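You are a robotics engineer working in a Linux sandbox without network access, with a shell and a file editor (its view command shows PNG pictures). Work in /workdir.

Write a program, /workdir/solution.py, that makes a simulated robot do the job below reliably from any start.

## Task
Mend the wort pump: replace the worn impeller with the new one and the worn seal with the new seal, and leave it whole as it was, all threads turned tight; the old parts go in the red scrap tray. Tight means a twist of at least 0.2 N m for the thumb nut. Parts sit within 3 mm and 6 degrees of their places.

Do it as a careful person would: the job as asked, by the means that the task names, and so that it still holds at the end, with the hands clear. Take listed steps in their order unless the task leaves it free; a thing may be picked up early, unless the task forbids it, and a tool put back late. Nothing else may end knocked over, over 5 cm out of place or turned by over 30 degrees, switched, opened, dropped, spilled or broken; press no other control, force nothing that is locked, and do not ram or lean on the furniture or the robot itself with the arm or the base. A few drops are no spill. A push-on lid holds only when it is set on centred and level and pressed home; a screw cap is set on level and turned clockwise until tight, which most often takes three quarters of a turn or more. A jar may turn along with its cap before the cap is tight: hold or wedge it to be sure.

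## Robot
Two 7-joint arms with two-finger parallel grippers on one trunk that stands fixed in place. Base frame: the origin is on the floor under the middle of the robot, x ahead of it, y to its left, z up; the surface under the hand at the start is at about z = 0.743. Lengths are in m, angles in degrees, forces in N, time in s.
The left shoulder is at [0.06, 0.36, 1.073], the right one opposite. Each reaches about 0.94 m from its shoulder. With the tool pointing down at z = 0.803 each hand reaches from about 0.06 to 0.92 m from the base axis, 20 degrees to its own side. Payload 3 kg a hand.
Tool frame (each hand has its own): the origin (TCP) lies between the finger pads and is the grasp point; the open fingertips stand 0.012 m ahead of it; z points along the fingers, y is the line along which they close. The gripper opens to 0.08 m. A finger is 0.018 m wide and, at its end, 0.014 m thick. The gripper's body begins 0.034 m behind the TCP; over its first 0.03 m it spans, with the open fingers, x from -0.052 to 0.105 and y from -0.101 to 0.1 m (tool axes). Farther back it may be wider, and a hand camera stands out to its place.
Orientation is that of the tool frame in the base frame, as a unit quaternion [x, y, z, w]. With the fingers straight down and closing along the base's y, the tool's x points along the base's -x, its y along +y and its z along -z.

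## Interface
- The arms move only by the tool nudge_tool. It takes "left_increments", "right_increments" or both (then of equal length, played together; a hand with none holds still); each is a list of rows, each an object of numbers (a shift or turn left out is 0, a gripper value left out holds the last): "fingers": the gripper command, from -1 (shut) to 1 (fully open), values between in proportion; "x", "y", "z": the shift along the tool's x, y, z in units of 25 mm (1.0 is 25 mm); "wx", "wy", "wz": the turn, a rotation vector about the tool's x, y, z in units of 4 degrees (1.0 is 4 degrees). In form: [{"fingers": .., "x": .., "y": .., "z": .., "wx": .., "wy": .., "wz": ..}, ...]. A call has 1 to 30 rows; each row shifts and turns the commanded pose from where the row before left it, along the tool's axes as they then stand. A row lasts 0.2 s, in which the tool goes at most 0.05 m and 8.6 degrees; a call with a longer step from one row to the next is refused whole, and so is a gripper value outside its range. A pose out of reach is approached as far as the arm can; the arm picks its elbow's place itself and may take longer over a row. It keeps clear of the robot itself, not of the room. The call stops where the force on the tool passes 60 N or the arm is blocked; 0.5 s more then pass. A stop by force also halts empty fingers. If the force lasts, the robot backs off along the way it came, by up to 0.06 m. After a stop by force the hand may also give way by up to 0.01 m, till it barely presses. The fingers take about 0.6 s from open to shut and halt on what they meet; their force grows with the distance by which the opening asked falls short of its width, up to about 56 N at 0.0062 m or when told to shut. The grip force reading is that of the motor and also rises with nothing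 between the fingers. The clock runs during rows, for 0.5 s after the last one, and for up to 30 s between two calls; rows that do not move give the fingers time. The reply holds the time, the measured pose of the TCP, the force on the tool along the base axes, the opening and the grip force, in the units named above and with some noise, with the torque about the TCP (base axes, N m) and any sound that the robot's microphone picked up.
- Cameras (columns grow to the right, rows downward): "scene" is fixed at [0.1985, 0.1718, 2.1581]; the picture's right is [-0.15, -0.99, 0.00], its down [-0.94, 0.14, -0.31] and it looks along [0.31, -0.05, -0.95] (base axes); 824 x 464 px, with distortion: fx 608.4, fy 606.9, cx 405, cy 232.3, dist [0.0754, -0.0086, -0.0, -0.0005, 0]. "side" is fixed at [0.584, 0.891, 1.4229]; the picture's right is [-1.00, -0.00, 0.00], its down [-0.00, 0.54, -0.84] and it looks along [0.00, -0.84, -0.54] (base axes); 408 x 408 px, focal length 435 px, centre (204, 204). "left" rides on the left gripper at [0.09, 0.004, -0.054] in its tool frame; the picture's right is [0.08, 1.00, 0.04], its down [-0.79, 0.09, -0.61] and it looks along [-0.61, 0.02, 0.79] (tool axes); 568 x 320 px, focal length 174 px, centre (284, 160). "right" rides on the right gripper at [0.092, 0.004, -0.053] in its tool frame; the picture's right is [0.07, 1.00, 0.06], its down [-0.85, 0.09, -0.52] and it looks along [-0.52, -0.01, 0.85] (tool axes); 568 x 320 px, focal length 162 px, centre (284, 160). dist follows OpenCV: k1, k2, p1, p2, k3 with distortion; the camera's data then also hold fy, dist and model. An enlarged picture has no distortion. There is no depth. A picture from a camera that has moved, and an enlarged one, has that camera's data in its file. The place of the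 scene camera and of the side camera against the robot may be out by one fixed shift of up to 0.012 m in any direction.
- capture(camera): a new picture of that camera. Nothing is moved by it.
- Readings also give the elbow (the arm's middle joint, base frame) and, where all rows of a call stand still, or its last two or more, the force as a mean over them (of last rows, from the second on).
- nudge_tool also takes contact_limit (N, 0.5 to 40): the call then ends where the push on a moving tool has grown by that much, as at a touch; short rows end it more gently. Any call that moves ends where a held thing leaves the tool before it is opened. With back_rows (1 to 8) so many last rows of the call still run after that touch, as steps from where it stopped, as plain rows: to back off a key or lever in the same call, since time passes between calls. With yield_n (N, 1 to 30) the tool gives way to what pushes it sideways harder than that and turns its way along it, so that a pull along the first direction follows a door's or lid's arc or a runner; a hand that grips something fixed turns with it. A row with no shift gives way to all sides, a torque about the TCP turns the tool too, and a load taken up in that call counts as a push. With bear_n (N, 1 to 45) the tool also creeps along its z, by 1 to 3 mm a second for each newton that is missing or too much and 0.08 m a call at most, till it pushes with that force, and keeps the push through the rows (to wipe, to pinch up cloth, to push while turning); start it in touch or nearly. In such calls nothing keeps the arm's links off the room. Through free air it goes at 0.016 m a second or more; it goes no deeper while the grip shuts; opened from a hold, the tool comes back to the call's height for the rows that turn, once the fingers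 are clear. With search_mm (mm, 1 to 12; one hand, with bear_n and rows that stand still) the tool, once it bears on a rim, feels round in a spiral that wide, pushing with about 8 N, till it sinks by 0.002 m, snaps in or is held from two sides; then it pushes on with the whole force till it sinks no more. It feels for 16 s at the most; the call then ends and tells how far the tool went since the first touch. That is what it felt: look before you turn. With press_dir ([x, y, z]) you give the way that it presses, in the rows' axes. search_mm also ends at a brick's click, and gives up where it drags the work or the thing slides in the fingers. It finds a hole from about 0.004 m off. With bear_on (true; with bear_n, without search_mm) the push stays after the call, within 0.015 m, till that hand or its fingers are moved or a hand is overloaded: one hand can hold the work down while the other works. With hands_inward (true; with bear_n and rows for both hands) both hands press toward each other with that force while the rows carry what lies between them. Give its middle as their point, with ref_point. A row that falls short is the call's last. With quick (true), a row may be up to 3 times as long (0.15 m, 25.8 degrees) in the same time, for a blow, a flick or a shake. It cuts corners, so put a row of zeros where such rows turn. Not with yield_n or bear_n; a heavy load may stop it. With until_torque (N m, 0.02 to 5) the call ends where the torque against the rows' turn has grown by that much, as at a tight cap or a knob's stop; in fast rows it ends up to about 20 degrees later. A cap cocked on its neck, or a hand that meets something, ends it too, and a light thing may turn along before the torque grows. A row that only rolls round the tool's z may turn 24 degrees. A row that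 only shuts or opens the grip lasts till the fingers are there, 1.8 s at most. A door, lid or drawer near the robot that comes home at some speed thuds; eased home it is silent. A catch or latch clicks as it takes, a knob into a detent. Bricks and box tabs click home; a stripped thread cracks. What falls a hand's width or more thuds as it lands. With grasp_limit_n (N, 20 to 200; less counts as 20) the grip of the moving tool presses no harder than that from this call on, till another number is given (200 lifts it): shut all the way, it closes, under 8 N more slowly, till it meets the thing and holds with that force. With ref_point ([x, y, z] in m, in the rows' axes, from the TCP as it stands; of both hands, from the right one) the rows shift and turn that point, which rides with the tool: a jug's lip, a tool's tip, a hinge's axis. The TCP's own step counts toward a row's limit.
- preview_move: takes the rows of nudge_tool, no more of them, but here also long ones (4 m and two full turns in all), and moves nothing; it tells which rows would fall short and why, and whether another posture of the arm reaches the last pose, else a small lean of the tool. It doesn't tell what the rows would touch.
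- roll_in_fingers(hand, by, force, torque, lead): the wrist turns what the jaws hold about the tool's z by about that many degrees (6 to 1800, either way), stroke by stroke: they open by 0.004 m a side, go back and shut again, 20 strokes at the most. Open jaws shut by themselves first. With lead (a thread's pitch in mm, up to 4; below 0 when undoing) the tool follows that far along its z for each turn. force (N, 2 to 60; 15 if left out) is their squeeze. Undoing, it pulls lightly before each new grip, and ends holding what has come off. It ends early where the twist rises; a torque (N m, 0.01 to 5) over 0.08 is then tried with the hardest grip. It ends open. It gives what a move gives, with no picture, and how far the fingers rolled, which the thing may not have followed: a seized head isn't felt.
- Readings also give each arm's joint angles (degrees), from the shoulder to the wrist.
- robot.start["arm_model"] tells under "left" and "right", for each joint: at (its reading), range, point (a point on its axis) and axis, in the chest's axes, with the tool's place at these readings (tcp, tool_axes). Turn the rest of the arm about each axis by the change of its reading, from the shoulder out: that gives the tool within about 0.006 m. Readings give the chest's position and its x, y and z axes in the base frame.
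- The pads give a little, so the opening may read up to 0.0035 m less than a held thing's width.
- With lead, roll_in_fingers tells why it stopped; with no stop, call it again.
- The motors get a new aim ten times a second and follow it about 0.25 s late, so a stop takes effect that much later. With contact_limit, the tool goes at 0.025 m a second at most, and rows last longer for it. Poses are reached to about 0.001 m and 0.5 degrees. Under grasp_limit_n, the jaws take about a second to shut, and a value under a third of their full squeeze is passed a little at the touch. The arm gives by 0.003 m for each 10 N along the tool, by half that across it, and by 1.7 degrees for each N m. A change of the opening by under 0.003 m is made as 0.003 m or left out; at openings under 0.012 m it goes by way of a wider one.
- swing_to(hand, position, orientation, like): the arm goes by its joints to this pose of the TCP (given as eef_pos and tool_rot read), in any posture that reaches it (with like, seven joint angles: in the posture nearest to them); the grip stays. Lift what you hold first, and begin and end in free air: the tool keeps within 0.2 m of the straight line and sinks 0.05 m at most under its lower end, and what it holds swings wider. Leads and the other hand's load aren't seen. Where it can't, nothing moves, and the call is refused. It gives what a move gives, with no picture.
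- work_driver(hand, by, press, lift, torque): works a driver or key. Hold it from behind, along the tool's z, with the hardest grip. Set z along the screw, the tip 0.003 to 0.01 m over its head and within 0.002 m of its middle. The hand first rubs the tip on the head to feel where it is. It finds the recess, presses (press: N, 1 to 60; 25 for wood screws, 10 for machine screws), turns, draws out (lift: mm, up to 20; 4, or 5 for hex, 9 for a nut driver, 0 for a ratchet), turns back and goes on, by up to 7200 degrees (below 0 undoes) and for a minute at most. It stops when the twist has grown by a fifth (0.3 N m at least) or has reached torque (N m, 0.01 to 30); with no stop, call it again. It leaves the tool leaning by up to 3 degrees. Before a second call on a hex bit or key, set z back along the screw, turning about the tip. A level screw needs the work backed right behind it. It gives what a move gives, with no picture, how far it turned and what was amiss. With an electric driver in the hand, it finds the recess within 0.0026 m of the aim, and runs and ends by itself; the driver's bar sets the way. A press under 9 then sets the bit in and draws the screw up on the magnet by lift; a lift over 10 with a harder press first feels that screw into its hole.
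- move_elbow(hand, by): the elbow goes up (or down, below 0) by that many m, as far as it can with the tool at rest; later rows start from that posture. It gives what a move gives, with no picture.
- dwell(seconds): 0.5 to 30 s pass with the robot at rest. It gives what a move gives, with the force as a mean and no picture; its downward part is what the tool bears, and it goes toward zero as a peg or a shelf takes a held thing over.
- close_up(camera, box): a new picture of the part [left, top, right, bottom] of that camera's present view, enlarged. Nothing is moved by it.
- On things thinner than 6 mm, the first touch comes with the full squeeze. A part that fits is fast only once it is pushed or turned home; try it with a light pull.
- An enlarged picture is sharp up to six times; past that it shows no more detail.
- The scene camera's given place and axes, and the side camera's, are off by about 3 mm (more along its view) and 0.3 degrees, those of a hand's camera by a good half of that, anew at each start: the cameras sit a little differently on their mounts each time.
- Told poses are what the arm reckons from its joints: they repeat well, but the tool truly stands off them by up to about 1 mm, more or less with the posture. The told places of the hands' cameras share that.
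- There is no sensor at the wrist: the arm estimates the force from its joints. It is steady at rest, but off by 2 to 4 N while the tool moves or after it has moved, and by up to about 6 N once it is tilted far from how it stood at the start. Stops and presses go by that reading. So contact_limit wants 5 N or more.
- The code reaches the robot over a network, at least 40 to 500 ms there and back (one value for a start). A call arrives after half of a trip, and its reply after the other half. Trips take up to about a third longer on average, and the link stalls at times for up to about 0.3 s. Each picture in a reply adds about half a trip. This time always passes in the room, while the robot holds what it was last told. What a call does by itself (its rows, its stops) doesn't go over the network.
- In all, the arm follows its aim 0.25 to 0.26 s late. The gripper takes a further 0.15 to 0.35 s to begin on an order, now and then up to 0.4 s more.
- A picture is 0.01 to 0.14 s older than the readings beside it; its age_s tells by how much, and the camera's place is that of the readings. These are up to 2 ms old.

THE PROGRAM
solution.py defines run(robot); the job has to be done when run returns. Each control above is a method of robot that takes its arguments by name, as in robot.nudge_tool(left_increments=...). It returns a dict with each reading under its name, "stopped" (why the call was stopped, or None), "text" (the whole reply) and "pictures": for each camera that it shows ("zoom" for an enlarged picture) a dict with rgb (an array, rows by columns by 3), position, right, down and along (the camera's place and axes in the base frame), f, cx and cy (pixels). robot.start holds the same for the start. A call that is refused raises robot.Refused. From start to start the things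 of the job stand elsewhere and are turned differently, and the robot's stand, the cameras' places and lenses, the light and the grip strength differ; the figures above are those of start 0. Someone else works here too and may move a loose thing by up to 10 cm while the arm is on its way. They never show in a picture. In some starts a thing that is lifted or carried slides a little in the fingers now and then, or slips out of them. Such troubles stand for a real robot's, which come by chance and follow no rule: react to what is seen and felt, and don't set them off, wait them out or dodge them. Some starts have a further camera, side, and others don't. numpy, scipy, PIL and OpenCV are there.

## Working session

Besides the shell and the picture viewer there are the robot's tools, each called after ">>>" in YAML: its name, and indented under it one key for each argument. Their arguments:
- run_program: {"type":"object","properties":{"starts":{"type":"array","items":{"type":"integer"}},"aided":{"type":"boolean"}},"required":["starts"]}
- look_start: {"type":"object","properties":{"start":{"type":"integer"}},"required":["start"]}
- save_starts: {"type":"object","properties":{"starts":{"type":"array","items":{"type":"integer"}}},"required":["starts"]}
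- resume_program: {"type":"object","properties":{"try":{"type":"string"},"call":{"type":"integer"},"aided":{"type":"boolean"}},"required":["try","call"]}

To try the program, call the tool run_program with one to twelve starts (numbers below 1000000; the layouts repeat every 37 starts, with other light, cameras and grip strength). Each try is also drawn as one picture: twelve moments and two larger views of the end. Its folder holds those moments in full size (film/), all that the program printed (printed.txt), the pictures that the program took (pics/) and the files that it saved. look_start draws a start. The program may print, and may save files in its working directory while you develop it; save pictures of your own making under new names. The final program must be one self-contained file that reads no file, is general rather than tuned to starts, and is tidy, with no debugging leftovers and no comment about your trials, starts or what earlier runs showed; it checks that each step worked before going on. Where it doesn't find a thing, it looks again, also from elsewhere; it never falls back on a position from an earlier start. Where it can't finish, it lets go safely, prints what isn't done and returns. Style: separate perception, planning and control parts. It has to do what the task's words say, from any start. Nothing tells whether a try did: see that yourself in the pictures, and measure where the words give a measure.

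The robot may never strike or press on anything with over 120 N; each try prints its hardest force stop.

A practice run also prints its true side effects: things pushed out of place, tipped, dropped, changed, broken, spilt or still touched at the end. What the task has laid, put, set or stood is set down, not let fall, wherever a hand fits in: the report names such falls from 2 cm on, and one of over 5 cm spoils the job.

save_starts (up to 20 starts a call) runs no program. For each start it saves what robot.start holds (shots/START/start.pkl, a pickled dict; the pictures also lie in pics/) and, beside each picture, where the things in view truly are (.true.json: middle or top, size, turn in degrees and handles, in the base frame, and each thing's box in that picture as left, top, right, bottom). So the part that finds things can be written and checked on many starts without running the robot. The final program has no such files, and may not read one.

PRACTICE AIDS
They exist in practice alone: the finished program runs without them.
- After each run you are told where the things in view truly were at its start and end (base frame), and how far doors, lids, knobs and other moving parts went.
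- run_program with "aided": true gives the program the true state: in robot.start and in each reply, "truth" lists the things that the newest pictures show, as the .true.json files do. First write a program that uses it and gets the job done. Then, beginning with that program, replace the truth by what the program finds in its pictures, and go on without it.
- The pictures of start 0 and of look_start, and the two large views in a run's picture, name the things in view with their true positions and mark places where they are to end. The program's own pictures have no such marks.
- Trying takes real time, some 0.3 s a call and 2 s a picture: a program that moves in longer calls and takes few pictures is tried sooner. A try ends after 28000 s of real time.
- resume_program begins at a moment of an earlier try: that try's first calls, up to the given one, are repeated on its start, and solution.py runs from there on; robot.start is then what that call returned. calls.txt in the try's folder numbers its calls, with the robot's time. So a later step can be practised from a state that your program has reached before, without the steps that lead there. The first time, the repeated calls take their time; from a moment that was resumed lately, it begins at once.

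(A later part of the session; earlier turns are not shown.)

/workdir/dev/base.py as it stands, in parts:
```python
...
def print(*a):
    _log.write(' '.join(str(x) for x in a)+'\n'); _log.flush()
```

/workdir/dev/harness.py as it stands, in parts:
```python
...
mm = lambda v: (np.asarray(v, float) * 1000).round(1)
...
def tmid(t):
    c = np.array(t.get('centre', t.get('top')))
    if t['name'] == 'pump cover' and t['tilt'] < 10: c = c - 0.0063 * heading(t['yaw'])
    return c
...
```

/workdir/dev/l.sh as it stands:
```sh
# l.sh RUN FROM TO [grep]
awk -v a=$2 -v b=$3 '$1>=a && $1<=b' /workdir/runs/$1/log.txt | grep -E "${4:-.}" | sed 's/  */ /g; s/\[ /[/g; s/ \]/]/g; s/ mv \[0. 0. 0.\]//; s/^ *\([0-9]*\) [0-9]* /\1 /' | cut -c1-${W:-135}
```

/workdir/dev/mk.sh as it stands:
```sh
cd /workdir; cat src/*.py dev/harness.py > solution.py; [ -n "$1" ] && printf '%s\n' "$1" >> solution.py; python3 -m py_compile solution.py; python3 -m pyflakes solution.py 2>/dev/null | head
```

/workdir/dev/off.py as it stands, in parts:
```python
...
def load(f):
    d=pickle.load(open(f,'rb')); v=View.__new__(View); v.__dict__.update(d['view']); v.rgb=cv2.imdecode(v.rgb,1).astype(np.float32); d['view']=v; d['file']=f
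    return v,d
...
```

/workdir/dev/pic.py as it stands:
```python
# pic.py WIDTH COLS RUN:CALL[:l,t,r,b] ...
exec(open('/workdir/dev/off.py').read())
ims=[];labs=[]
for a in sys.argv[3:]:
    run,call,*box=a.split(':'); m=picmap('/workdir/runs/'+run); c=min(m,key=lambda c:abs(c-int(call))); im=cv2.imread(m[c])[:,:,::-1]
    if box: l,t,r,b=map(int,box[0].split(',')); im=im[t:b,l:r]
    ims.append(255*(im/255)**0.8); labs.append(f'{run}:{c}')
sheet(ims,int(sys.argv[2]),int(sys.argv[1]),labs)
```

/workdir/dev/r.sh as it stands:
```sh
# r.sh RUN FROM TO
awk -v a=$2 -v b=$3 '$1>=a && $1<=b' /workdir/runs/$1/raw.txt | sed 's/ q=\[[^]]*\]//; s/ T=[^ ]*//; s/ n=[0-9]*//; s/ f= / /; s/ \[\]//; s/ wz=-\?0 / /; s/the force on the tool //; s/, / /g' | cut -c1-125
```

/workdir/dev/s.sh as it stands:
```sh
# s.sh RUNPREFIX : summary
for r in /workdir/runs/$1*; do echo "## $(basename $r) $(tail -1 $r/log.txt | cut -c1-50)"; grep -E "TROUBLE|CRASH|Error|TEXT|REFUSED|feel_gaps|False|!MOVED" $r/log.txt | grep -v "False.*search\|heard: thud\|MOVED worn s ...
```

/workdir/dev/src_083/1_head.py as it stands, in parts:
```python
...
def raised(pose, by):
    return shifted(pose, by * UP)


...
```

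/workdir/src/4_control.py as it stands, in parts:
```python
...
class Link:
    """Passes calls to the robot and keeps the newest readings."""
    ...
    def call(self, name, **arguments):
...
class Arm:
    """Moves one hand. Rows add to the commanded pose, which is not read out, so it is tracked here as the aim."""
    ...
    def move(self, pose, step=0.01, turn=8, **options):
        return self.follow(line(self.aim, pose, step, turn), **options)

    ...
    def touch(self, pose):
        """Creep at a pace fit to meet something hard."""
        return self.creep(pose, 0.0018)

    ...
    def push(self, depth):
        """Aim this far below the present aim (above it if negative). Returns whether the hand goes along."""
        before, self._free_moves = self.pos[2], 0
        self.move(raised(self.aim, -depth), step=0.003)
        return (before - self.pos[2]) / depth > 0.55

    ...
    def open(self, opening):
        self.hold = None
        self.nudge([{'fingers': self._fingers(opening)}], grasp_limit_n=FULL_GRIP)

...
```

>>> run_program:
  starts: [84,85,86,87,88,89,90,91,92,93,94,62]
  aided: true

```text
start 84: the program ran to its end; ended at 1637 s after 835 calls; force stops 0; side effects: none; picture: runs/085_start84/film.png
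truly, at the start (base frame, m): new impeller middle [0.592, 0.402, 0.764], turned 68.0 degrees; new seal middle [0.744, 0.394, 0.763], turned 40.0 degrees; pump cover middle [0.677, 0.252, 0.903], turned -79.0 degrees; thumb nut middle [0.722, 0.246, 0.9], turned -131.0 degrees; thumb nut middle [0.667, 0.303, 0.9], turned 88.0 degrees; thumb nut middle [0.638, 0.229, 0.899], turned 154.0 degrees; scrap tray top [0.634, -0.067, 0.748], turned -96.0 degrees
truly, at the end (base frame, m): new impeller middle [0.676, 0.257, 0.869], turned 95.0 degrees; new seal middle [0.676, 0.257, 0.87], turned -20.0 degrees; pump cover middle [0.677, 0.251, 0.903], turned -79.0 degrees; thumb nut middle [0.722, 0.246, 0.899], turned 35.0 degrees; thumb nut middle [0.667, 0.303, 0.899], turned 173.0 degrees; thumb nut middle [0.638, 0.229, 0.899], turned 167.0 degrees; worn impeller middle [0.673, -0.071, 0.768], turned -78.0 degrees; worn seal middle [0.594, -0.053, 0.751], turned 52.0 degrees; scrap tray top [0.633, -0.066, 0.748], turned -97.0 degrees
Setback: the cover slipped out of the fingers.
The pump is mended.

start 85: the program ran to its end; ended at 1497 s after 818 calls; force stops 0; side effects: none; picture: runs/085_start85/film.png
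truly, at the start (base frame, m): new impeller middle [0.483, 0.27, 0.771], turned -92.0 degrees; new seal middle [0.709, 0.482, 0.767], turned -13.0 degrees; pump cover middle [0.663, 0.264, 0.924], turned -80.0 degrees; thumb nut middle [0.713, 0.256, 0.919], turned -80.0 degrees; thumb nut middle [0.653, 0.321, 0.919], turned -80.0 degrees; thumb nut middle [0.62, 0.239, 0.919], turned -80.0 degrees; scrap tray top [0.715, -0.053, 0.753], turned -113.0 degrees
truly, at the end (base frame, m): new impeller middle [0.663, 0.269, 0.886], turned -82.0 degrees; new seal middle [0.662, 0.269, 0.887], turned -36.0 degrees; pump cover middle [0.663, 0.263, 0.924], turned -80.0 degrees; thumb nut middle [0.713, 0.256, 0.919], turned 72.0 degrees; thumb nut middle [0.653, 0.321, 0.919], turned 74.0 degrees; thumb nut middle [0.62, 0.239, 0.919], turned 99.0 degrees; worn impeller middle [0.679, -0.039, 0.775], turned -94.0 degrees; worn seal middle [0.756, -0.064, 0.755], turned -53.0 degrees; scrap tray top [0.715, -0.054, 0.753], turned -113.0 degrees
The pump is mended.

start 86: the program ran to its end; ended at 1994 s after 1010 calls; force stops 0; side effects: none; picture: runs/085_start86/film.png
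truly, at the start (base frame, m): new impeller middle [0.597, 0.234, 0.768], turned 130.0 degrees; new seal middle [0.74, 0.234, 0.768], turned 167.0 degrees; pump cover middle [0.673, 0.011, 0.908], turned -95.0 degrees; thumb nut middle [0.714, -0.008, 0.905], turned 23.0 degrees; thumb nut middle [0.678, 0.063, 0.904], turned -95.0 degrees; thumb nut middle [0.628, 0.0, 0.904], turned 92.0 degrees; scrap tray top [0.657, -0.369, 0.752], turned -47.0 degrees; red scrap tray middle [0.657, -0.369, 0.764], turned -47.0 degrees
truly, at the end (base frame, m): new impeller middle [0.673, 0.016, 0.874], turned -167.0 degrees; new seal middle [0.673, 0.016, 0.875], turned 134.0 degrees; pump cover middle [0.672, 0.01, 0.908], turned -95.0 degrees; thumb nut middle [0.714, -0.008, 0.904], turned -148.0 degrees; thumb nut middle [0.678, 0.063, 0.904], turned 8.0 degrees; thumb nut middle [0.628, 0.0, 0.904], turned -132.0 degrees; worn impeller middle [0.692, -0.337, 0.773], turned -82.0 degrees; worn seal middle [0.619, -0.392, 0.755], turned -125.0 degrees; scrap tray top [0.657, -0.369, 0.752], turned -47.0 degrees
Setback: the worn seal was not seen on the pump.
Setback: the cover slipped out of the fingers.
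The pump is mended.

start 87: the program ran to its end; ended at 1504 s after 725 calls; force stops 0; side effects: none; picture: runs/085_start87/film.png
truly, at the start (base frame, m): new impeller middle [0.446, 0.072, 0.755], turned 152.0 degrees; new seal middle [0.813, 0.231, 0.751], turned 0.0 degrees; pump cover middle [0.624, 0.06, 0.912], turned -89.0 degrees; thumb nut middle [0.673, 0.044, 0.908], turned 48.0 degrees; thumb nut middle [0.623, 0.12, 0.908], turned -89.0 degrees; thumb nut middle [0.576, 0.042, 0.908], turned 140.0 degrees; scrap tray top [0.625, -0.291, 0.737], turned -95.0 degrees; red scrap tray middle [0.625, -0.291, 0.749], turned -95.0 degrees
truly, at the end (base frame, m): new impeller middle [0.624, 0.066, 0.874], turned 90.0 degrees; new seal middle [0.624, 0.066, 0.875], turned -51.0 degrees; pump cover middle [0.624, 0.059, 0.912], turned -89.0 degrees; thumb nut middle [0.673, 0.044, 0.908], turned -83.0 degrees; thumb nut middle [0.623, 0.12, 0.908], turned 132.0 degrees; thumb nut middle [0.576, 0.042, 0.908], turned 77.0 degrees; worn impeller middle [0.667, -0.297, 0.76], turned -133.0 degrees; worn seal middle [0.586, -0.279, 0.74], turned -47.0 degrees; scrap tray top [0.626, -0.291, 0.737], turned -95.0 degrees
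The pump is mended.

start 88: the program ran to its end; ended at 1619 s after 891 calls; force stops 0; side effects: none; picture: runs/085_start88/film.png
truly, at the start (base frame, m): new impeller middle [0.707, 0.132, 0.764], turned 2.0 degrees; new seal middle [0.818, 0.147, 0.76], turned 149.0 degrees; pump cover middle [0.697, -0.056, 0.916], turned -102.0 degrees; thumb nut middle [0.74, -0.081, 0.911], turned -102.0 degrees; thumb nut middle [0.709, 0.001, 0.911], turned -102.0 degrees; thumb nut middle [0.648, -0.062, 0.911], turned -102.0 degrees; worn seal middle [0.698, -0.05, 0.88], turned -102.0 degrees; scrap tray top [0.568, -0.418, 0.746], turned -67.0 degrees; seal rest middle [0.818, 0.148, 0.75], turned -119.0 degrees
truly, at the end (base frame, m): new impeller middle [0.698, -0.05, 0.879], turned -42.0 degrees; new seal middle [0.698, -0.05, 0.88], turned 161.0 degrees; pump cover middle [0.697, -0.056, 0.916], turned -102.0 degrees; thumb nut middle [0.74, -0.081, 0.911], turned 76.0 degrees; thumb nut middle [0.709, 0.001, 0.911], turned 42.0 degrees; thumb nut middle [0.648, -0.062, 0.911], turned 82.0 degrees; worn impeller middle [0.527, -0.434, 0.768], turned -132.0 degrees; worn seal middle [0.608, -0.408, 0.749], turned -89.0 degrees; scrap tray top [0.568, -0.418, 0.746], turned -67.0 degrees
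Setback: the cover slipped out of the fingers.
The pump is mended.

start 89: the program ran to its end; ended at 1457 s after 863 calls; force stops 0; side effects: none; picture: runs/085_start89/film.png
truly, at the start (base frame, m): new impeller middle [0.694, 0.203, 0.767], turned 97.0 degrees; new seal middle [0.577, 0.263, 0.765], turned -165.0 degrees; pump cover middle [0.695, 0.049, 0.914], turned -81.0 degrees; thumb nut middle [0.742, 0.041, 0.91], turned 24.0 degrees; thumb nut middle [0.686, 0.104, 0.911], turned -159.0 degrees; thumb nut middle [0.653, 0.026, 0.91], turned 16.0 degrees; worn seal middle [0.694, 0.054, 0.879], turned -81.0 degrees; scrap tray top [0.8, -0.276, 0.75], turned -77.0 degrees; seal rest middle [0.578, 0.265, 0.754], turned -72.0 degrees
truly, at the end (base frame, m): new impeller middle [0.694, 0.054, 0.878], turned 156.0 degrees; new seal middle [0.694, 0.054, 0.879], turned 156.0 degrees; pump cover middle [0.695, 0.049, 0.914], turned -81.0 degrees; thumb nut middle [0.742, 0.041, 0.91], turned 128.0 degrees; thumb nut middle [0.686, 0.104, 0.91], turned 91.0 degrees; thumb nut middle [0.653, 0.026, 0.91], turned 120.0 degrees; worn impeller middle [0.761, -0.284, 0.771], turned -123.0 degrees; worn seal middle [0.841, -0.256, 0.752], turned -28.0 degrees; scrap tray top [0.8, -0.276, 0.75], turned -77.0 degrees
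Setback: the worn impeller slipped out of the fingers.
The pump is mended.

start 90: the program ran to its end; ended at 1696 s after 1018 calls; force stops 0; side effects: none; picture: runs/085_start90/film.png
truly, at the start (base frame, m): new impeller middle [0.804, 0.21, 0.765], turned -10.0 degrees; new seal middle [0.627, 0.266, 0.763], turned 21.0 degrees; pump cover middle [0.645, 0.102, 0.911], turned -89.0 degrees; thumb nut middle [0.69, 0.087, 0.906], turned -89.0 degrees; thumb nut middle [0.644, 0.157, 0.907], turned 173.0 degrees; thumb nut middle [0.6, 0.085, 0.908], turned 141.0 degrees; worn seal middle [0.645, 0.107, 0.876], turned -89.0 degrees; scrap tray top [0.582, -0.235, 0.748], turned -85.0 degrees; seal rest middle [0.629, 0.268, 0.752], turned -63.0 degrees
truly, at the end (base frame, m): new impeller middle [0.645, 0.107, 0.875], turned 23.0 degrees; new seal middle [0.645, 0.107, 0.876], turned -67.0 degrees; pump cover middle [0.645, 0.101, 0.911], turned -89.0 degrees; thumb nut middle [0.69, 0.087, 0.906], turned 124.0 degrees; thumb nut middle [0.644, 0.157, 0.906], turned -126.0 degrees; thumb nut middle [0.6, 0.085, 0.906], turned -77.0 degrees; worn impeller middle [0.539, -0.24, 0.769], turned -74.0 degrees; worn seal middle [0.628, -0.224, 0.75], turned 128.0 degrees; scrap tray top [0.582, -0.235, 0.748], turned -85.0 degrees
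The pump is mended.

start 91: the program ran to its end; ended at 1877 s after 983 calls; force stops 0; side effects: none; picture: runs/085_start91/film.png
truly, at the start (base frame, m): new impeller middle [0.792, 0.317, 0.756], turned -72.0 degrees; new seal middle [0.853, 0.185, 0.754], turned 152.0 degrees; pump cover middle [0.738, 0.032, 0.913], turned -104.0 degrees; thumb nut middle [0.78, 0.005, 0.908], turned -104.0 degrees; thumb nut middle [0.752, 0.09, 0.91], turned -128.0 degrees; thumb nut middle [0.687, 0.028, 0.909], turned -77.0 degrees; scrap tray top [0.655, -0.344, 0.738], turned -91.0 degrees
truly, at the end (base frame, m): new impeller middle [0.739, 0.038, 0.875], turned -107.0 degrees; new seal middle [0.738, 0.039, 0.876], turned -173.0 degrees; pump cover middle [0.738, 0.032, 0.913], turned -103.0 degrees; thumb nut middle [0.78, 0.005, 0.908], turned 85.0 degrees; thumb nut middle [0.752, 0.09, 0.908], turned 66.0 degrees; thumb nut middle [0.687, 0.028, 0.908], turned 161.0 degrees; worn impeller middle [0.69, -0.343, 0.76], turned -148.0 degrees; worn seal middle [0.612, -0.352, 0.74], turned 136.0 degrees; scrap tray top [0.655, -0.344, 0.738], turned -91.0 degrees
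The pump is mended.

start 92: the program ran to its end; ended at 1473 s after 803 calls; force stops 0; side effects: none; picture: runs/085_start92/film.png
truly, at the start (base frame, m): new impeller middle [0.473, 0.46, 0.761], turned 36.0 degrees; new seal middle [0.675, 0.437, 0.76], turned 55.0 degrees; pump cover middle [0.638, 0.206, 0.9], turned -84.0 degrees; thumb nut middle [0.682, 0.196, 0.897], turned 8.0 degrees; thumb nut middle [0.632, 0.259, 0.896], turned 90.0 degrees; thumb nut middle [0.596, 0.187, 0.896], turned 54.0 degrees; scrap tray top [0.609, -0.077, 0.746], turned -82.0 degrees
truly, at the end (base frame, m): new impeller middle [0.637, 0.212, 0.866], turned 37.0 degrees; new seal middle [0.637, 0.211, 0.867], turned 22.0 degrees; pump cover middle [0.638, 0.206, 0.9], turned -84.0 degrees; thumb nut middle [0.682, 0.196, 0.896], turned -177.0 degrees; thumb nut middle [0.632, 0.259, 0.896], turned 161.0 degrees; thumb nut middle [0.596, 0.187, 0.896], turned 150.0 degrees; worn impeller middle [0.651, -0.071, 0.766], turned -68.0 degrees; worn seal middle [0.564, -0.073, 0.748], turned 6.0 degrees; scrap tray top [0.609, -0.077, 0.746], turned -82.0 degrees
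The pump is mended.

start 93: the program ran to its end; ended at 1453 s after 764 calls; force stops 0; side effects: none; picture: runs/085_start93/film.png
truly, at the start (base frame, m): new impeller middle [0.794, 0.213, 0.77], turned -162.0 degrees; new seal middle [0.744, 0.339, 0.769], turned 159.0 degrees; pump cover middle [0.711, 0.116, 0.91], turned -80.0 degrees; thumb nut middle [0.756, 0.109, 0.907], turned -20.0 degrees; thumb nut middle [0.701, 0.168, 0.906], turned 93.0 degrees; thumb nut middle [0.67, 0.094, 0.907], turned -73.0 degrees; scrap tray top [0.671, -0.216, 0.754], turned -87.0 degrees; seal rest middle [0.742, 0.338, 0.758], turned -87.0 degrees; red scrap tray middle [0.671, -0.216, 0.765], turned -87.0 degrees
truly, at the end (base frame, m): new impeller middle [0.71, 0.121, 0.876], turned -136.0 degrees; pump cover middle [0.71, 0.116, 0.91], turned -80.0 degrees; thumb nut middle [0.756, 0.109, 0.906], turned 145.0 degrees; thumb nut middle [0.701, 0.168, 0.906], turned 176.0 degrees; thumb nut middle [0.67, 0.094, 0.906], turned 59.0 degrees; worn impeller middle [0.712, -0.214, 0.774], turned -140.0 degrees; worn seal middle [0.629, -0.209, 0.756], turned -136.0 degrees; scrap tray top [0.672, -0.216, 0.754], turned -87.0 degrees
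The pump is mended.

start 94: the program ran to its end; ended at 2097 s after 995 calls; force stops 0; side effects: none; picture: runs/085_start94/film.png
truly, at the start (base frame, m): new impeller middle [0.471, 0.184, 0.76], turned 102.0 degrees; new seal middle [0.725, 0.382, 0.758], turned 27.0 degrees; pump cover middle [0.659, 0.159, 0.901], turned -90.0 degrees; thumb nut middle [0.703, 0.144, 0.898], turned -70.0 degrees; thumb nut middle [0.659, 0.213, 0.897], turned -90.0 degrees; thumb nut middle [0.615, 0.144, 0.897], turned -90.0 degrees; worn impeller middle [0.659, 0.164, 0.867], turned -90.0 degrees; scrap tray top [0.711, -0.147, 0.744], turned -130.0 degrees; red scrap tray middle [0.711, -0.147, 0.755], turned -130.0 degrees
truly, at the end (base frame, m): new impeller middle [0.659, 0.164, 0.867], turned 148.0 degrees; new seal middle [0.659, 0.164, 0.868], turned 147.0 degrees; pump cover middle [0.659, 0.158, 0.901], turned -90.0 degrees; thumb nut middle [0.703, 0.144, 0.897], turned 115.0 degrees; thumb nut middle [0.659, 0.213, 0.897], turned 1.0 degrees; thumb nut middle [0.615, 0.144, 0.897], turned -24.0 degrees; worn impeller middle [0.677, -0.117, 0.764], turned -119.0 degrees; worn seal middle [0.753, -0.17, 0.746], turned -90.0 degrees; scrap tray top [0.711, -0.147, 0.744], turned -130.0 degrees
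Setback: the new seal slipped out of the fingers.
Setback: the nut 3 slipped out of the fingers.
The pump is mended.

start 62: the program ran to its end; ended at 1491 s after 841 calls; force stops 0; side effects: none; picture: runs/085_start62/film.png
truly, at the start (base frame, m): new impeller middle [0.87, 0.382, 0.773], turned 23.0 degrees; new seal middle [0.806, 0.486, 0.769], turned -13.0 degrees; pump cover middle [0.714, 0.26, 0.933], turned -82.0 degrees; thumb nut middle [0.766, 0.251, 0.931], turned -98.0 degrees; thumb nut middle [0.706, 0.321, 0.931], turned -145.0 degrees; thumb nut middle [0.667, 0.237, 0.929], turned -140.0 degrees; scrap tray top [0.703, -0.149, 0.754], turned -68.0 degrees
truly, at the end (base frame, m): new impeller middle [0.713, 0.266, 0.894], turned 28.0 degrees; new seal middle [0.713, 0.267, 0.895], turned -35.0 degrees; pump cover middle [0.715, 0.261, 0.933], turned -82.0 degrees; thumb nut middle [0.766, 0.251, 0.929], turned 34.0 degrees; thumb nut middle [0.706, 0.321, 0.929], turned 4.0 degrees; thumb nut middle [0.667, 0.237, 0.929], turned 110.0 degrees; worn impeller middle [0.659, -0.159, 0.777], turned -70.0 degrees; worn seal middle [0.739, -0.126, 0.756], turned -97.0 degrees; scrap tray top [0.703, -0.15, 0.754], turned -68.0 degrees
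Setback: the nut 3 slipped out of the fingers.
The pump is mended.
```

```bash
cd /workdir; N=14 sh dev/s.sh 085; grep "new seal" runs/085_start93/log.txt | tail -2
```

```text
## 085_start62  838 1486 ===== draw the hands back
291 check_tray False l y-87 l19 w4.8 worn seal [0.739 -0.126 0.819] tilt 5/4 ERR [-1.9 0.4 0.3] 
374 press_home False z 6.5 
561 !MOVED thumb nut [0.706 0.321 0.93] -> [0.603 0.291 0.765] -175.0 91.0 82
561 TROUBLE the nut 3 slipped out of the fingers
562 !MOVED thumb nut [0.603 0.291 0.765] -> [0.555 0.327 0.762] 91.0 -44.0 77
563 !MOVED thumb nut [0.555 0.327 0.762] -> [0.542 0.337 0.762] -44.0 -39.0 77
665 feel_gaps [1.1 1.4 1.4] 
838 feel_gaps [-0.1 -0.2 0.1] 
## 085_start84  832 1631 ===== draw the hands back
235 !MOVED pump cover [0.6767 0.2582 0.948] -> [0.388 0.442 0.773] -78.0 -100.0 114
235 TROUBLE the cover slipped out of the fingers
397 !MOVED pump cover [0.389 0.436 0.77] -> [0.389 0.436 0.831] -100.0 -100.0 118
398 !MOVED pump cover [0.389 0.436 0.831] -> [0.548 0.443 0.85] -100.0 176.0 73
400 !MOVED pump cover [0.548 0.443 0.85] -> [0.549 0.444 0.82] 176.0 175.0 72
401 !MOVED pump cover [0.549 0.444 0.82] -> [0.548 0.444 0.802] 175.0 175.0 72
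402 !MOVED pump cover [0.548 0.444 0.802] -> [0.548 0.444 0.793] 175.0 175.0 72
404 !MOVED pump cover [0.548 0.444 0.793] -> [0.557 0.483 0.77] 175.0 147.0 118
406 accept False cover [0.553 0.442 0.775] tilt 0/118 ERR [-3.7 -40.7 5.] dy 27.3 confirm 0.00
421 !MOVED pump cover [0.557 0.483 0.77] -> [0.557 0.484 0.802] 147.0 147.0 118
422 !MOVED pump cover [0.557 0.484 0.802] -> [0.549 0.456 0.847] 147.0 -179.0 33
424 !MOVED pump cover [0.549 0.456 0.847] -> [0.552 0.465 0.81] -179.0 -176.0 15
425 !MOVED pump cover [0.552 0.465 0.81] -> [0.552 0.464 0.792] -176.0 -176.0 16
426 !MOVED pump cover [0.552 0.464 0.792] -> [0.552 0.463 0.782] -176.0 -175.0 11
## 085_start85  815 1491 ===== draw the hands back
331 !MOVED new impeller [0.483 0.27 0.771] -> [0.489 0.282 0.771] -92.0 -92.0 0
332 !MOVED new impeller [0.489 0.282 0.771] -> [0.508 0.322 0.771] -92.0 -92.0 0
332 accept False new impeller [0.483 0.269 0.771] tilt 0/0 ERR [-25.5 -52.8 0.1] dy 0.2 confirm 0.00
333 !MOVED new impeller [0.508 0.322 0.771] -> [0.524 0.354 0.771] -92.0 -92.0 0
647 feel_gaps [1.3 1.2 0.9] 
815 feel_gaps [-0.2 -0.2 -0.1] 
## 085_start86 1007 1986 ===== draw the hands back
330 accept False worn seal [0.674 0.015 0.875] tilt 0/0 ERR [16.7 166.5 124.4] look_on_pump 0.00
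330 TROUBLE the worn seal was not seen on the pump
339 accept False worn seal [0.674 0.015 0.875] tilt 0/0 ERR [16.7 166.5 124.4] look_on_pump 0.00
375 accept False new impeller [0.83 -0.162 0.772] tilt 89/0 ERR [232.7 -395.7 3.6] dy 28.7 confirm 0.00
526 press_home False z 8.2 
576 TROUBLE the cover slipped out of the fingers
789 feel_gaps [2. 2. 2.] 
1007 feel_gaps [0.1 -0.1 0.] 
## 085_start87  722 1498 ===== draw the hands back
304 grasp False l y-69 l0 w19.8 worn seal [0.63 0.06 0.881] tilt 22/22 ERR [-0.1 0.4 -0.2] 
314 grasp False l y-69 l0 w19.8 worn seal [0.63 0.06 0.881] tilt 22/22 ERR [0. 0.5 -0.1] 
626 feel_gaps [0. -0.1 -0.2] 
722 feel_gaps [-0.3 -0.1 -0.1] 
## 085_start88  888 1612 ===== draw the hands back
493 !MOVED pump cover [0.4407 0.2003 0.776] -> [0.4417 0.2003 0.806] -87.0 -87.0 1
494 !MOVED pump cover [0.4417 0.2003 0.806] -> [0.4391 0.3026 0.779] -87.0 -63.0 1
494 TROUBLE the cover slipped out of the fingers
720 feel_gaps [1.2 1. 1.1] 
888 feel_gaps [-0.1 -0.1 0.1] 
## 085_start89  860 1451 ===== draw the hands back
271 !MOVED worn impeller [0.397 0.049 0.767] -> [0.393 0.04 0.767] -77.0 -78.0 0
271 TROUBLE the worn impeller slipped out of the fingers
678 feel_gaps [0.9 0.9 0.7] 
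860 feel_gaps [0.2 0.2 0.3] 
## 085_start90 1015 1690 ===== draw the hands back
325 accept False worn seal [0.627 -0.223 0.75] tilt 0/3 ERR [-8.3 2.2 -61.7] confirm 0.00
371 grasp False l y-60 l20 w19.9 worn seal [0.89 0.192 0.746] tilt 0/177 ERR [-0.1 1.7 -0.7] 
621 !MOVED thumb nut [0.454 0.17 0.764] -> [0.494 0.172 0.764] -58.0 -95.0 103
622 !MOVED thumb nut [0.494 0.172 0.764] -> [0.501 0.172 0.757] -95.0 -86.0 88
622 accept False nut 2 [0.454 0.17 0.764] tilt 0/88 ERR [-46.7 -1.6 6.8] confirm 0.00
799 feel_gaps [0.9 1.3 1.] 
1015 feel_gaps [0.1 0. 0.2] 
## 085_start91  980 1871 ===== draw the hands back
527 !MOVED thumb nut [0.576 -0.084 0.755] -> [0.579 -0.074 0.756] 37.0 36.0 9
528 !MOVED thumb nut [0.579 -0.074 0.756] -> [0.596 -0.029 0.758] 36.0 8.0 69
529 !MOVED thumb nut [0.596 -0.029 0.758] -> [0.601 -0.014 0.748] 8.0 -20.0 90
533 grasp False l y-90 l0 w45.4 nut 1 [0.576 -0.078 0.755] tilt 0/90 ERR [-24.7 -64.3 7.2] 
535 accept False nut 1 [0.576 -0.078 0.755] tilt 0/90 ERR [-24.7 -64.3 7.2] confirm 0.00
788 feel_gaps [1.8 1.7 2.] 
980 feel_gaps [0.1 0. 0.2] 
## 085_start92  800 1468 ===== draw the hands back
599 feel_gaps [1.6 1.4 1.4] 
800 feel_gaps [0.1 0.1 -0.1] 
## 085_start93  761 1447 ===== draw the hands back
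598 feel_gaps [1. 1. 1.3] 
761 feel_gaps [-0.1 0.1 -0.1] 
## 085_start94  992 2091 ===== draw the hands back
383 TROUBLE the new seal slipped out of the fingers
491 !MOVED thumb nut [0.545 0.005 0.759] -> [0.605 -0.017 0.77] 76.0 67.0 129
492 !MOVED thumb nut [0.605 -0.017 0.77] -> [0.614 -0.02 0.762] 67.0 67.0 135
492 accept False nut 1 [0.546 0.004 0.759] tilt 0/135 ERR [-68.3 24.3 -2.8] confirm 0.00
501 accept False nut 1 [0.607 -0.015 0.759] tilt 0/135 ERR [-7.3 5.2 -2.8] confirm 0.00
516 accept False nut 1 [0.607 -0.015 0.759] tilt 0/135 ERR [-7.3 5.2 -2.8] confirm 0.00
530 accept False nut 1 [0.607 -0.018 0.762] tilt 178/135 ERR [-6.7 2.5 0.1] confirm 0.00
565 accept False nut 1 [0.476 0.244 0.759] tilt 0/77 ERR [-5.9 34.7 8.2] confirm 0.00
700 !MOVED thumb nut [0.485 0.08 0.759] -> [0.535 0.087 0.767] 91.0 100.0 124
700 TROUBLE the nut 3 slipped out of the fingers
701 !MOVED thumb nut [0.535 0.087 0.767] -> [0.513 0.084 0.753] 100.0 97.0 89
837 feel_gaps [0.7 0.6 0.7] 
992 feel_gaps [-0.3 -0.3 -0.1] 
 376  708 accept True  new seal [0.71  0.122 0.884] tilt 1/1 ERR [-0.  -0.3 -0.8] mv [ 0.6 -0.1  4.1]  look_on_pump 0.80
 392  738 accept True  new seal [0.71  0.122 0.876] tilt 2/0 ERR [-0.4  0.7 -0.8] mv [ 0.1  0.  -0.5]  look_on_pump 0.75
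```

```bash
cd /workdir && sh dev/l.sh 085_start90 305 345; sh dev/r.sh 085_start90 316 328; echo; sh dev/l.sh 085_start86 290 345; sh dev/r.sh 085_start86 310 324
```

```text
307 accept True worn seal [0.658 0.095 0.881] tilt 19/20 ERR [-0.3 -0.1 -0.5] mv [9. -6.4 -1.1] look_on_pump 0.92
313 gauge l y-87 l0 w4.8 worn seal [0.658 0.095 0.882] tilt 17/18 ERR [-0.1 -0.7 -0.1] mv [0.1 0.5 1.4] sup 0.85
313 grasp True l y-87 l0 w4.8 worn seal [0.658 0.095 0.882] tilt 17/18 ERR [-0.1 -0.7 -0.1] 
316 !SLID worn seal [1.8 25.8 13.7] [1. 25.4 13.4] tilt 18 10
317 check_tray True l y-102 l13 w4.6 worn seal [0.627 -0.223 0.815] tilt 11/10 ERR [0.2 -0. -0.4] 
318 gauge l y-102 l13 w4.6 worn seal [0.627 -0.223 0.816] tilt 10/10 ERR [-0.1 -0.2 0.7] mv [-0.4 -0.1 1.2] sup 0.82
321 !SLID worn seal [1. 25.4 13.4] [0.1 26.2 10.1] tilt 10 3
325 accept False worn seal [0.627 -0.223 0.75] tilt 0/3 ERR [-8.3 2.2 -61.7] confirm 0.00
335 accept False worn seal [0.627 -0.223 0.75] tilt 0/13 ERR [346.7 -856.8 -361.7] search 0.00
343 !MOVED worn seal [0.66 0.052 1.1] -> [0.89 0.192 0.746] -180.0 178.0 180
343 TEXT heard: thud, thud, thud
316 l dz=146.6 wz=15 p=[0.6025 -0.2157 0.8281] F=[-0.7 -2.0 1.2] w=0.0046 
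319 l dz=30.8 p=[0.6028 -0.2162 0.7974] F=[-1.8 -0.9 1.3] w=0.0046 
320 l dz=17.5 [7] p=[0.6026 -0.2152 0.7792] F=[-0.6 -1.6 0.8] w=0.0046 
321 l dz=26.3 [7] p=[0.6027 -0.2155 0.7617] F=[-1.4 -2.6 1.2] w=0.0043 : changed by as much as was asked; the 
322 l dz=0.0 p=[0.6027 -0.2155 0.7617] F=[-1.9 -2.0 1.1] w=0.0043 
323 l dz=0.0 f=-0.50 [200] p=[0.6028 -0.2155 0.7617] F=[-1.9 -2.0 0.2] w=0.0195 
324 l dz=-58.4 p=[0.6027 -0.2153 0.8217] F=[-1.6 -1.3 0.6] w=0.0195 
326 l dz=-196.2 p=[0.6024 -0.2156 1.0231] F=[-1.5 -1.6 0.4] w=0.0195 
328 l dz=0.1 p=[0.2799 0.6004 1.1228] F=[-0.7 -0.4 1.2] w=0.0195 

294 gauge r y66 l0 w40.6 worn impeller [0.674 0.015 0.874] tilt 0/0 ERR [1. -0.6 0.] dy -12.0 sup 0.41
294 grasp True r y66 l0 w40.6 worn impeller [0.674 0.015 0.874] tilt 0/0 ERR [1. -0.6 0.] dy -12.0 
303 !SLID worn impeller [-0.1 1. 11.1] [-0.6 -0.2 12.4] tilt 0 4
305 check_tray True r y81 l0 w41.0 worn impeller [0.69 -0.339 0.833] tilt 0/4 ERR [-0.8 -1.2 0.2] dy -10.1 
307 gauge r y81 l0 w41.0 worn impeller [0.69 -0.339 0.833] tilt 1/4 ERR [-1. -1.4 -0.6] dy -10.1 mv [-0.1 -0.1 0.2] sup 0.28
314 accept True worn impeller [0.692 -0.337 0.773] tilt 0/0 ERR [0.2 -0.3 -0.3] dy -1.0 mv [1.8 2.2 0.] confirm 0.88
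314 ===== scrap the worn seal
324 !MOVED worn seal [0.677 -0.005 0.885] -> [0.645 -0.15 0.771] -111.0 -104.0 43
324 TEXT heard: thud
324 lift_seal worn seal [0.674 0.015 0.875] tilt 0/43 ERR [28.7 165.5 104.4] 
325 !MOVED worn seal [0.645 -0.15 0.771] -> [0.657 -0.151 0.751] -104.0 -165.0 0
330 accept False worn seal [0.674 0.015 0.875] tilt 0/0 ERR [16.7 166.5 124.4] look_on_pump 0.00
330 TROUBLE the worn seal was not seen on the pump
339 accept False worn seal [0.674 0.015 0.875] tilt 0/0 ERR [16.7 166.5 124.4] look_on_pump 0.00
310 r dz=27.0 [7] p=[0.6907 -0.3387 0.7851] F=[-1.6 -1.2 0.5] w=0.041 ): changed by as much as was asked; the
311 r dz=0.0 p=[0.6907 -0.3387 0.7851] F=[-1.9 -1.2 0.6] w=0.041 
312 r dz=0.0 f=0.394 [200] p=[0.6907 -0.3387 0.7851] F=[-1.5 -1.0 0.4] w=0.0558 
313 r dz=-60.0 p=[0.6904 -0.3384 0.8449] F=[0.1 -2.1 0.3] w=0.0558 
315 r dz=-270.6 p=[0.6911 -0.3381 1.1162] F=[-0.8 -0.3 -0.7] w=0.0558 
317 r dz=190.5 f=0.639 p=[0.6729 0.0154 0.9251] F=[-2.0 -1.5 2.0] w=0.0659 
318 r dz=39.1 [7] p=[0.6732 0.0159 0.8862] F=[0.6 0.0 0.2] w=0.0659 
319 r dz=0.0 f=-1.0 [25] p=[0.6733 0.0156 0.8862] F=[0.6 -0.2 0.3] w=0.0546 
320 r dz=-9.7 p=[0.673 0.0155 0.8959] F=[-0.6 0.2 -1.2] w=0.0546 
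321 r dz=0.0 p=[0.6757 0.0075 0.8961] F=[0.2 0.3 -0.9] w=0.0507 : the held thing left the tool; the commanded pose is now the
322 r dz=0.0 p=[0.6761 0.0071 0.8963] F=[1.1 -0.5 -1.3] w=0.0359 
323 r dz=0.0 f=0.539 [200] p=[0.672 0.0155 0.8958] F=[-5.5 11.6 -1.7] w=0.0605 
324 r dz=-60.0 p=[0.6762 0.0071 0.9558] F=[0.7 -1.5 -1.4] w=0.062 
```

```bash
cd /workdir && python3 dev/pic.py 450 2 085_start90:318 085_start90:325; grep -l "accept False \(worn\|new\) seal.* -[56][0-9]\.[0-9 ]\] *confirm" runs/0[5-8]*/log.txt; grep -h "accept False \(worn\|new\) seal.*confirm" runs/0[5-8]*/log.txt | cut -c1-120 | tail -12
```

```text
(no output)
```

View /workdir/view/a.png

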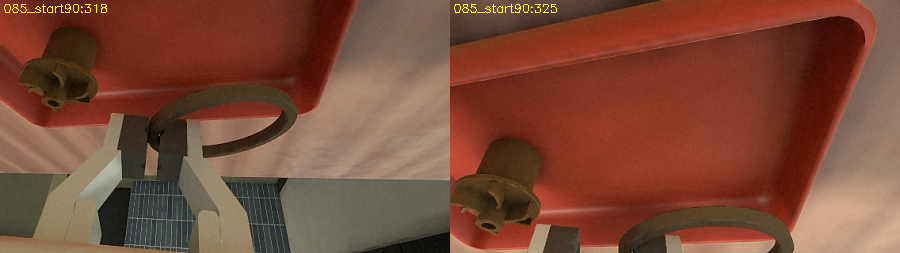

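```bash
cd /workdir && grep -E "accept False +(worn|new) seal.*confirm" runs/0[5-8]*/log.txt | sed 's/  */ /g; s/runs.//; s/.log.txt//' | cut -c1-125 | tail -14; grep -c "accept True.*worn seal.*confirm" runs/0[5-8]*/log.txt | grep -vc ":0"; grep -l "left the tool" runs/0[5-8]*/raw.txt | while read f; do grep -B2 "left the tool" $f | grep -q "\[25\]" && echo $f; done
```

```text
057_start3: 307 562 accept False worn seal [ 0.707 -0.04 0.74 ] tilt 0/0 ERR [0.5 0.5 0.4] mv [0. 0. 0.] confirm 0.00
057_start4: 384 721 accept False worn seal [ 0.679 -0.252 0.739] tilt 0/0 ERR [ 0.7 -0. 1.2] mv [0. 0. 0.] confirm 0.00
060_start27: 438 944 accept False worn seal [ 0.811 -0.222 0.744] tilt 0/0 ERR [0.5 1.8 0.5] mv [0. 0. 0.] confirm 0.00
060_start31: 315 622 accept False worn seal [ 0.692 -0.161 0.738] tilt 0/0 ERR [-2. -0.4 1. ] mv [0. 0. 0.] confirm 0.00
060_start33: 342 617 accept False worn seal [ 0.743 -0.176 0.743] tilt 0/0 ERR [-0.8 -1. 0.1] mv [0. 0. 0.] confirm 0.00
073_start33: 341 616 accept False worn seal [ 0.727 -0.167 0.743] tilt 0/0 ERR [0.4 0.8 0.1] mv [0. 0. 0.] confirm 0.00
073_start35: 362 603 accept False worn seal [ 0.778 -0.018 0.739] tilt 0/0 ERR [-0.7 0.3 -0.1] mv [0. 0. 0.] confirm 0.00
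073_start54: 432 889 accept False worn seal [ 0.693 -0.334 0.741] tilt 0/0 ERR [-4.5 -3.7 1.3] mv [0. 0. 0.] confirm 0.00
073_start64: 379 843 accept False worn seal [ 0.767 -0.304 0.744] tilt 0/0 ERR [1.8 0.1 0.6] mv [0. 0. 0.] confirm 0.00
074_start49: 417 832 accept False new seal [ 0.409 -0.026 0.751] tilt 0/0 ERR [-47.7 79.3 -0.1] mv [0. 0. 0.] confirm 0.00
074_start52: 310 578 accept False worn seal [ 0.441 -0.099 0.749] tilt 0/3 ERR [ -0.2 7.8 -61.1] mv [0. 0. 0.] confirm 0.00
079_start45: 323 599 accept False worn seal [0.453 0.14 0.739] tilt 0/0 ERR [-44.7 26.5 0.7] mv [0. 0. 0.] confirm 0.00
079_start58: 340 666 accept False worn seal [0.455 0.021 0.738] tilt 0/0 ERR [ -2.9 -77.2 0.6] mv [0. 0. 0.] confirm 0.00
085_start90: 325 566 accept False worn seal [ 0.627 -0.223 0.75 ] tilt 0/3 ERR [ -8.3 2.2 -61.7] mv [0. 0. 0.] confirm 0.00
89
runs/051_start23/raw.txt
runs/051_start25/raw.txt
runs/051_start7/raw.txt
runs/074_start41/raw.txt
runs/074_start43/raw.txt
runs/075_start50/raw.txt
runs/075_start55/raw.txt
runs/075_start56/raw.txt
runs/075_start58/raw.txt
runs/075_start60/raw.txt
runs/075_start67/raw.txt
runs/077_start51/raw.txt
runs/077_start55/raw.txt
runs/077_start58/raw.txt
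runs/079_start66/raw.txt
runs/082_start70/raw.txt
runs/082_start76/raw.txt
runs/082_start78/raw.txt
runs/082_start79/raw.txt
runs/082_start81/raw.txt
runs/082_start82/raw.txt
runs/084_start78/raw.txt
runs/085_start84/raw.txt
runs/085_start86/raw.txt
runs/085_start89/raw.txt
runs/085_start91/raw.txt
runs/085_start93/raw.txt
```

```bash
cd /workdir && sh dev/r.sh 074_start52 304 316; sh dev/l.sh 074_start52 300 330; cat > dev/x23.py <<'E'
def run(robot):
    link=Link(robot); link.readings['arm_model']=pickle.load(open('/workdir/shots/0/start.pkl','rb'))['arm_model']
    arm=Arm(link,'left')
    def where(t):
        link.call('capture',camera='left'); s=TRUTH['worn seal'][0]; print(t,mm((tmid(s)-arm.pos)@arm.axes),s['tilt'],s['centre'],arm.width)
    where('start')
    arm.move(raised(arm.aim,-0.05)); where('low')
    arm.open(0.08); where('wide')
    arm.open(0.02); where('narrow')
    arm.touch(raised(arm.aim,-0.02)); arm.push(0.003); where('pressed')
    arm.open(0.035); where('opened')
    arm.move(raised(arm.aim,0.02)); where('up')
E
sh dev/mk.sh "$(cat dev/x23.py)"
```

```text
304 l dz=30.5 p=[0.4328 -0.0746 0.7962] F=[-0.9 -1.2 -0.4] w=0.0048 
305 l dz=17.6 [7] p=[0.4326 -0.0744 0.7783] F=[-1.0 -2.4 0.6] w=0.0048 
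306 l dz=26.3 [7] p=[0.4338 -0.0746 0.7603] F=[-1.1 -0.7 2.8] w=0.0046 : changed by as much as was asked; the 
307 l dz=0.0 p=[0.4339 -0.0747 0.7605] F=[-0.9 -0.8 2.7] w=0.0046 
308 l dz=0.0 f=-0.50 [200] p=[0.4333 -0.0743 0.7604] F=[-1.8 -0.5 1.8] w=0.0197 
309 l dz=-58.5 p=[0.4334 -0.0742 0.8199] F=[-1.4 -1.2 -0.1] w=0.0197 
311 l dz=-164.0 p=[0.4332 -0.0743 0.9877] F=[0.5 1.5 -2.0] w=0.0197 
313 l dz=-0.1 p=[0.28 0.6002 1.1227] F=[-0.7 -1.8 -0.4] w=0.0197 
302 !SLID worn seal [1.3 26.3 13.6] [0.9 25.7 12.8] tilt 16 8
303 gauge l y-162 l12 w4.8 worn seal [0.44 -0.099 0.814] tilt 8/8 ERR [1. 0.2 0.3] mv [0.1 0.3 0.9] sup 0.70
306 !SLID worn seal [0.9 25.7 12.8] [0.4 26. 10.6] tilt 8 3
310 accept False worn seal [0.441 -0.099 0.749] tilt 0/3 ERR [-0.2 7.8 -61.1] confirm 0.00
318 accept False worn seal [0.441 -0.099 0.749] tilt 0/12 ERR [159.8 -733.2 -363.1] (stale) search 0.00
320 TEXT heard: thud, thud
324 !MOVED worn seal [0.281 0.634 1.112] -> [0.536 0.022 0.749] 22.0 17.0 0
328 accept False worn seal [0.441 -0.099 0.749] tilt 0/0 ERR [-95.2 -121.2 -0.1] search 0.00
```

>>> resume_program:
  try: "085_start90"
  call: 325
  aided: true

```text
start 90: the program ran to its end; ended at 578 s after 14 calls; force stops 0; side effects: the hand isn't clear of pump seal old; picture: runs/086_start90/film.png
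truly, at the start (base frame, m): new impeller middle [0.804, 0.21, 0.765], turned -10.0 degrees; new seal middle [0.627, 0.266, 0.763], turned 21.0 degrees; pump cover middle [0.645, 0.102, 0.911], turned -89.0 degrees; thumb nut middle [0.69, 0.087, 0.906], turned -89.0 degrees; thumb nut middle [0.644, 0.157, 0.907], turned 173.0 degrees; thumb nut middle [0.6, 0.085, 0.908], turned 141.0 degrees; worn seal middle [0.645, 0.107, 0.876], turned -89.0 degrees; scrap tray top [0.582, -0.235, 0.748], turned -85.0 degrees; seal rest middle [0.629, 0.268, 0.752], turned -63.0 degrees
truly, at the end (base frame, m): new impeller middle [0.804, 0.21, 0.765], turned -10.0 degrees; new seal middle [0.627, 0.266, 0.763], turned 21.0 degrees; pump cover middle [0.44, 0.33, 0.776], turned -89.0 degrees; thumb nut middle [0.454, 0.17, 0.764], turned -58.0 degrees; thumb nut middle [0.529, -0.055, 0.764], turned -96.0 degrees; thumb nut middle [0.455, 0.05, 0.764], turned -38.0 degrees; worn impeller middle [0.539, -0.24, 0.769], turned -74.0 degrees; worn seal middle [0.648, -0.226, 0.75], turned -103.0 degrees; scrap tray top [0.582, -0.235, 0.748], turned -85.0 degrees; red scrap tray middle [0.582, -0.235, 0.759], turned -85.0 degrees; leaflet middle [0.953, -0.074, 0.886], turned -83.0 degrees
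start [-0.4 33.4 10.2] 3 [0.635, -0.225, 0.812] 0.0195
low [-0.3 33.4 10.4] 3 [0.635, -0.225, 0.762] 0.0195
wide [ 3.9 46.4 21.5] 0 [0.648, -0.226, 0.75] 0.0799
narrow [ 3.9 46.4 21.5] 0 [0.648, -0.226, 0.75] 0.0197
pressed [ 2.5 45.9 16. ] 0 [0.648, -0.226, 0.75] 0.0195
opened [ 2.5 45.9 16.3] 0 [0.648, -0.226, 0.75] 0.0354
up [ 5.8 46.1 32.4] 0 [0.648, -0.226, 0.75] 0.0356
```

```bash
cd /workdir && cat > dev/x23.py <<'E'
def run(robot):
    link=Link(robot); link.readings['arm_model']=pickle.load(open('/workdir/shots/0/start.pkl','rb'))['arm_model']
    arm=Arm(link,'left')
    def where(t):
        link.call('capture',camera='left'); s=TRUTH['worn seal'][0]; print(t,mm((tmid(s)-arm.pos)@arm.axes),s['tilt'],s['centre'],arm.width)
    arm.move(raised(arm.aim,-0.05)); where('low')
    arm.touch(raised(arm.aim,-0.02)); arm.push(0.003); where('pressed')
    arm.open(0.03); where('opened')
    arm.move(raised(arm.aim,0.012)); where('up')
    arm.open(0.02); where('narrow')
    arm.open(0.045); where('45')
E
sh dev/mk.sh "$(cat dev/x23.py)"
```

```text
(no output)
```

>>> resume_program:
  try: "085_start90"
  call: 325
  aided: true

```text
start 90: the program ran to its end; ended at 578 s after 13 calls; force stops 0; side effects: the hand isn't clear of pump seal old; picture: runs/087_start90/film.png
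truly, at the start (base frame, m): new impeller middle [0.804, 0.21, 0.765], turned -10.0 degrees; new seal middle [0.627, 0.266, 0.763], turned 21.0 degrees; pump cover middle [0.645, 0.102, 0.911], turned -89.0 degrees; thumb nut middle [0.69, 0.087, 0.906], turned -89.0 degrees; thumb nut middle [0.644, 0.157, 0.907], turned 173.0 degrees; thumb nut middle [0.6, 0.085, 0.908], turned 141.0 degrees; worn seal middle [0.645, 0.107, 0.876], turned -89.0 degrees; scrap tray top [0.582, -0.235, 0.748], turned -85.0 degrees; seal rest middle [0.629, 0.268, 0.752], turned -63.0 degrees
truly, at the end (base frame, m): new impeller middle [0.804, 0.21, 0.765], turned -10.0 degrees; new seal middle [0.627, 0.266, 0.763], turned 21.0 degrees; pump cover middle [0.44, 0.33, 0.776], turned -89.0 degrees; thumb nut middle [0.454, 0.17, 0.764], turned -58.0 degrees; thumb nut middle [0.529, -0.055, 0.764], turned -96.0 degrees; thumb nut middle [0.455, 0.05, 0.764], turned -38.0 degrees; worn impeller middle [0.539, -0.24, 0.769], turned -74.0 degrees; worn seal middle [0.64, -0.225, 0.75], turned -102.0 degrees; scrap tray top [0.582, -0.235, 0.748], turned -85.0 degrees; red scrap tray middle [0.582, -0.235, 0.759], turned -85.0 degrees; leaflet middle [0.953, -0.074, 0.886], turned -83.0 degrees
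low [ 0.1 33.4 11.2] 3 [0.635, -0.225, 0.761] 0.0195
pressed [-0.8 33.1 10.3] 3 [0.635, -0.225, 0.752] 0.0195
opened [ 0.4 38.1 12.1] 0 [0.64, -0.225, 0.75] 0.0304
up [ 2.6 38.3 20.7] 0 [0.64, -0.225, 0.75] 0.0304
narrow [ 2.6 38.3 20.6] 0 [0.64, -0.225, 0.75] 0.0204
45 [ 2.6 38.3 20.6] 0 [0.64, -0.225, 0.75] 0.0454
```

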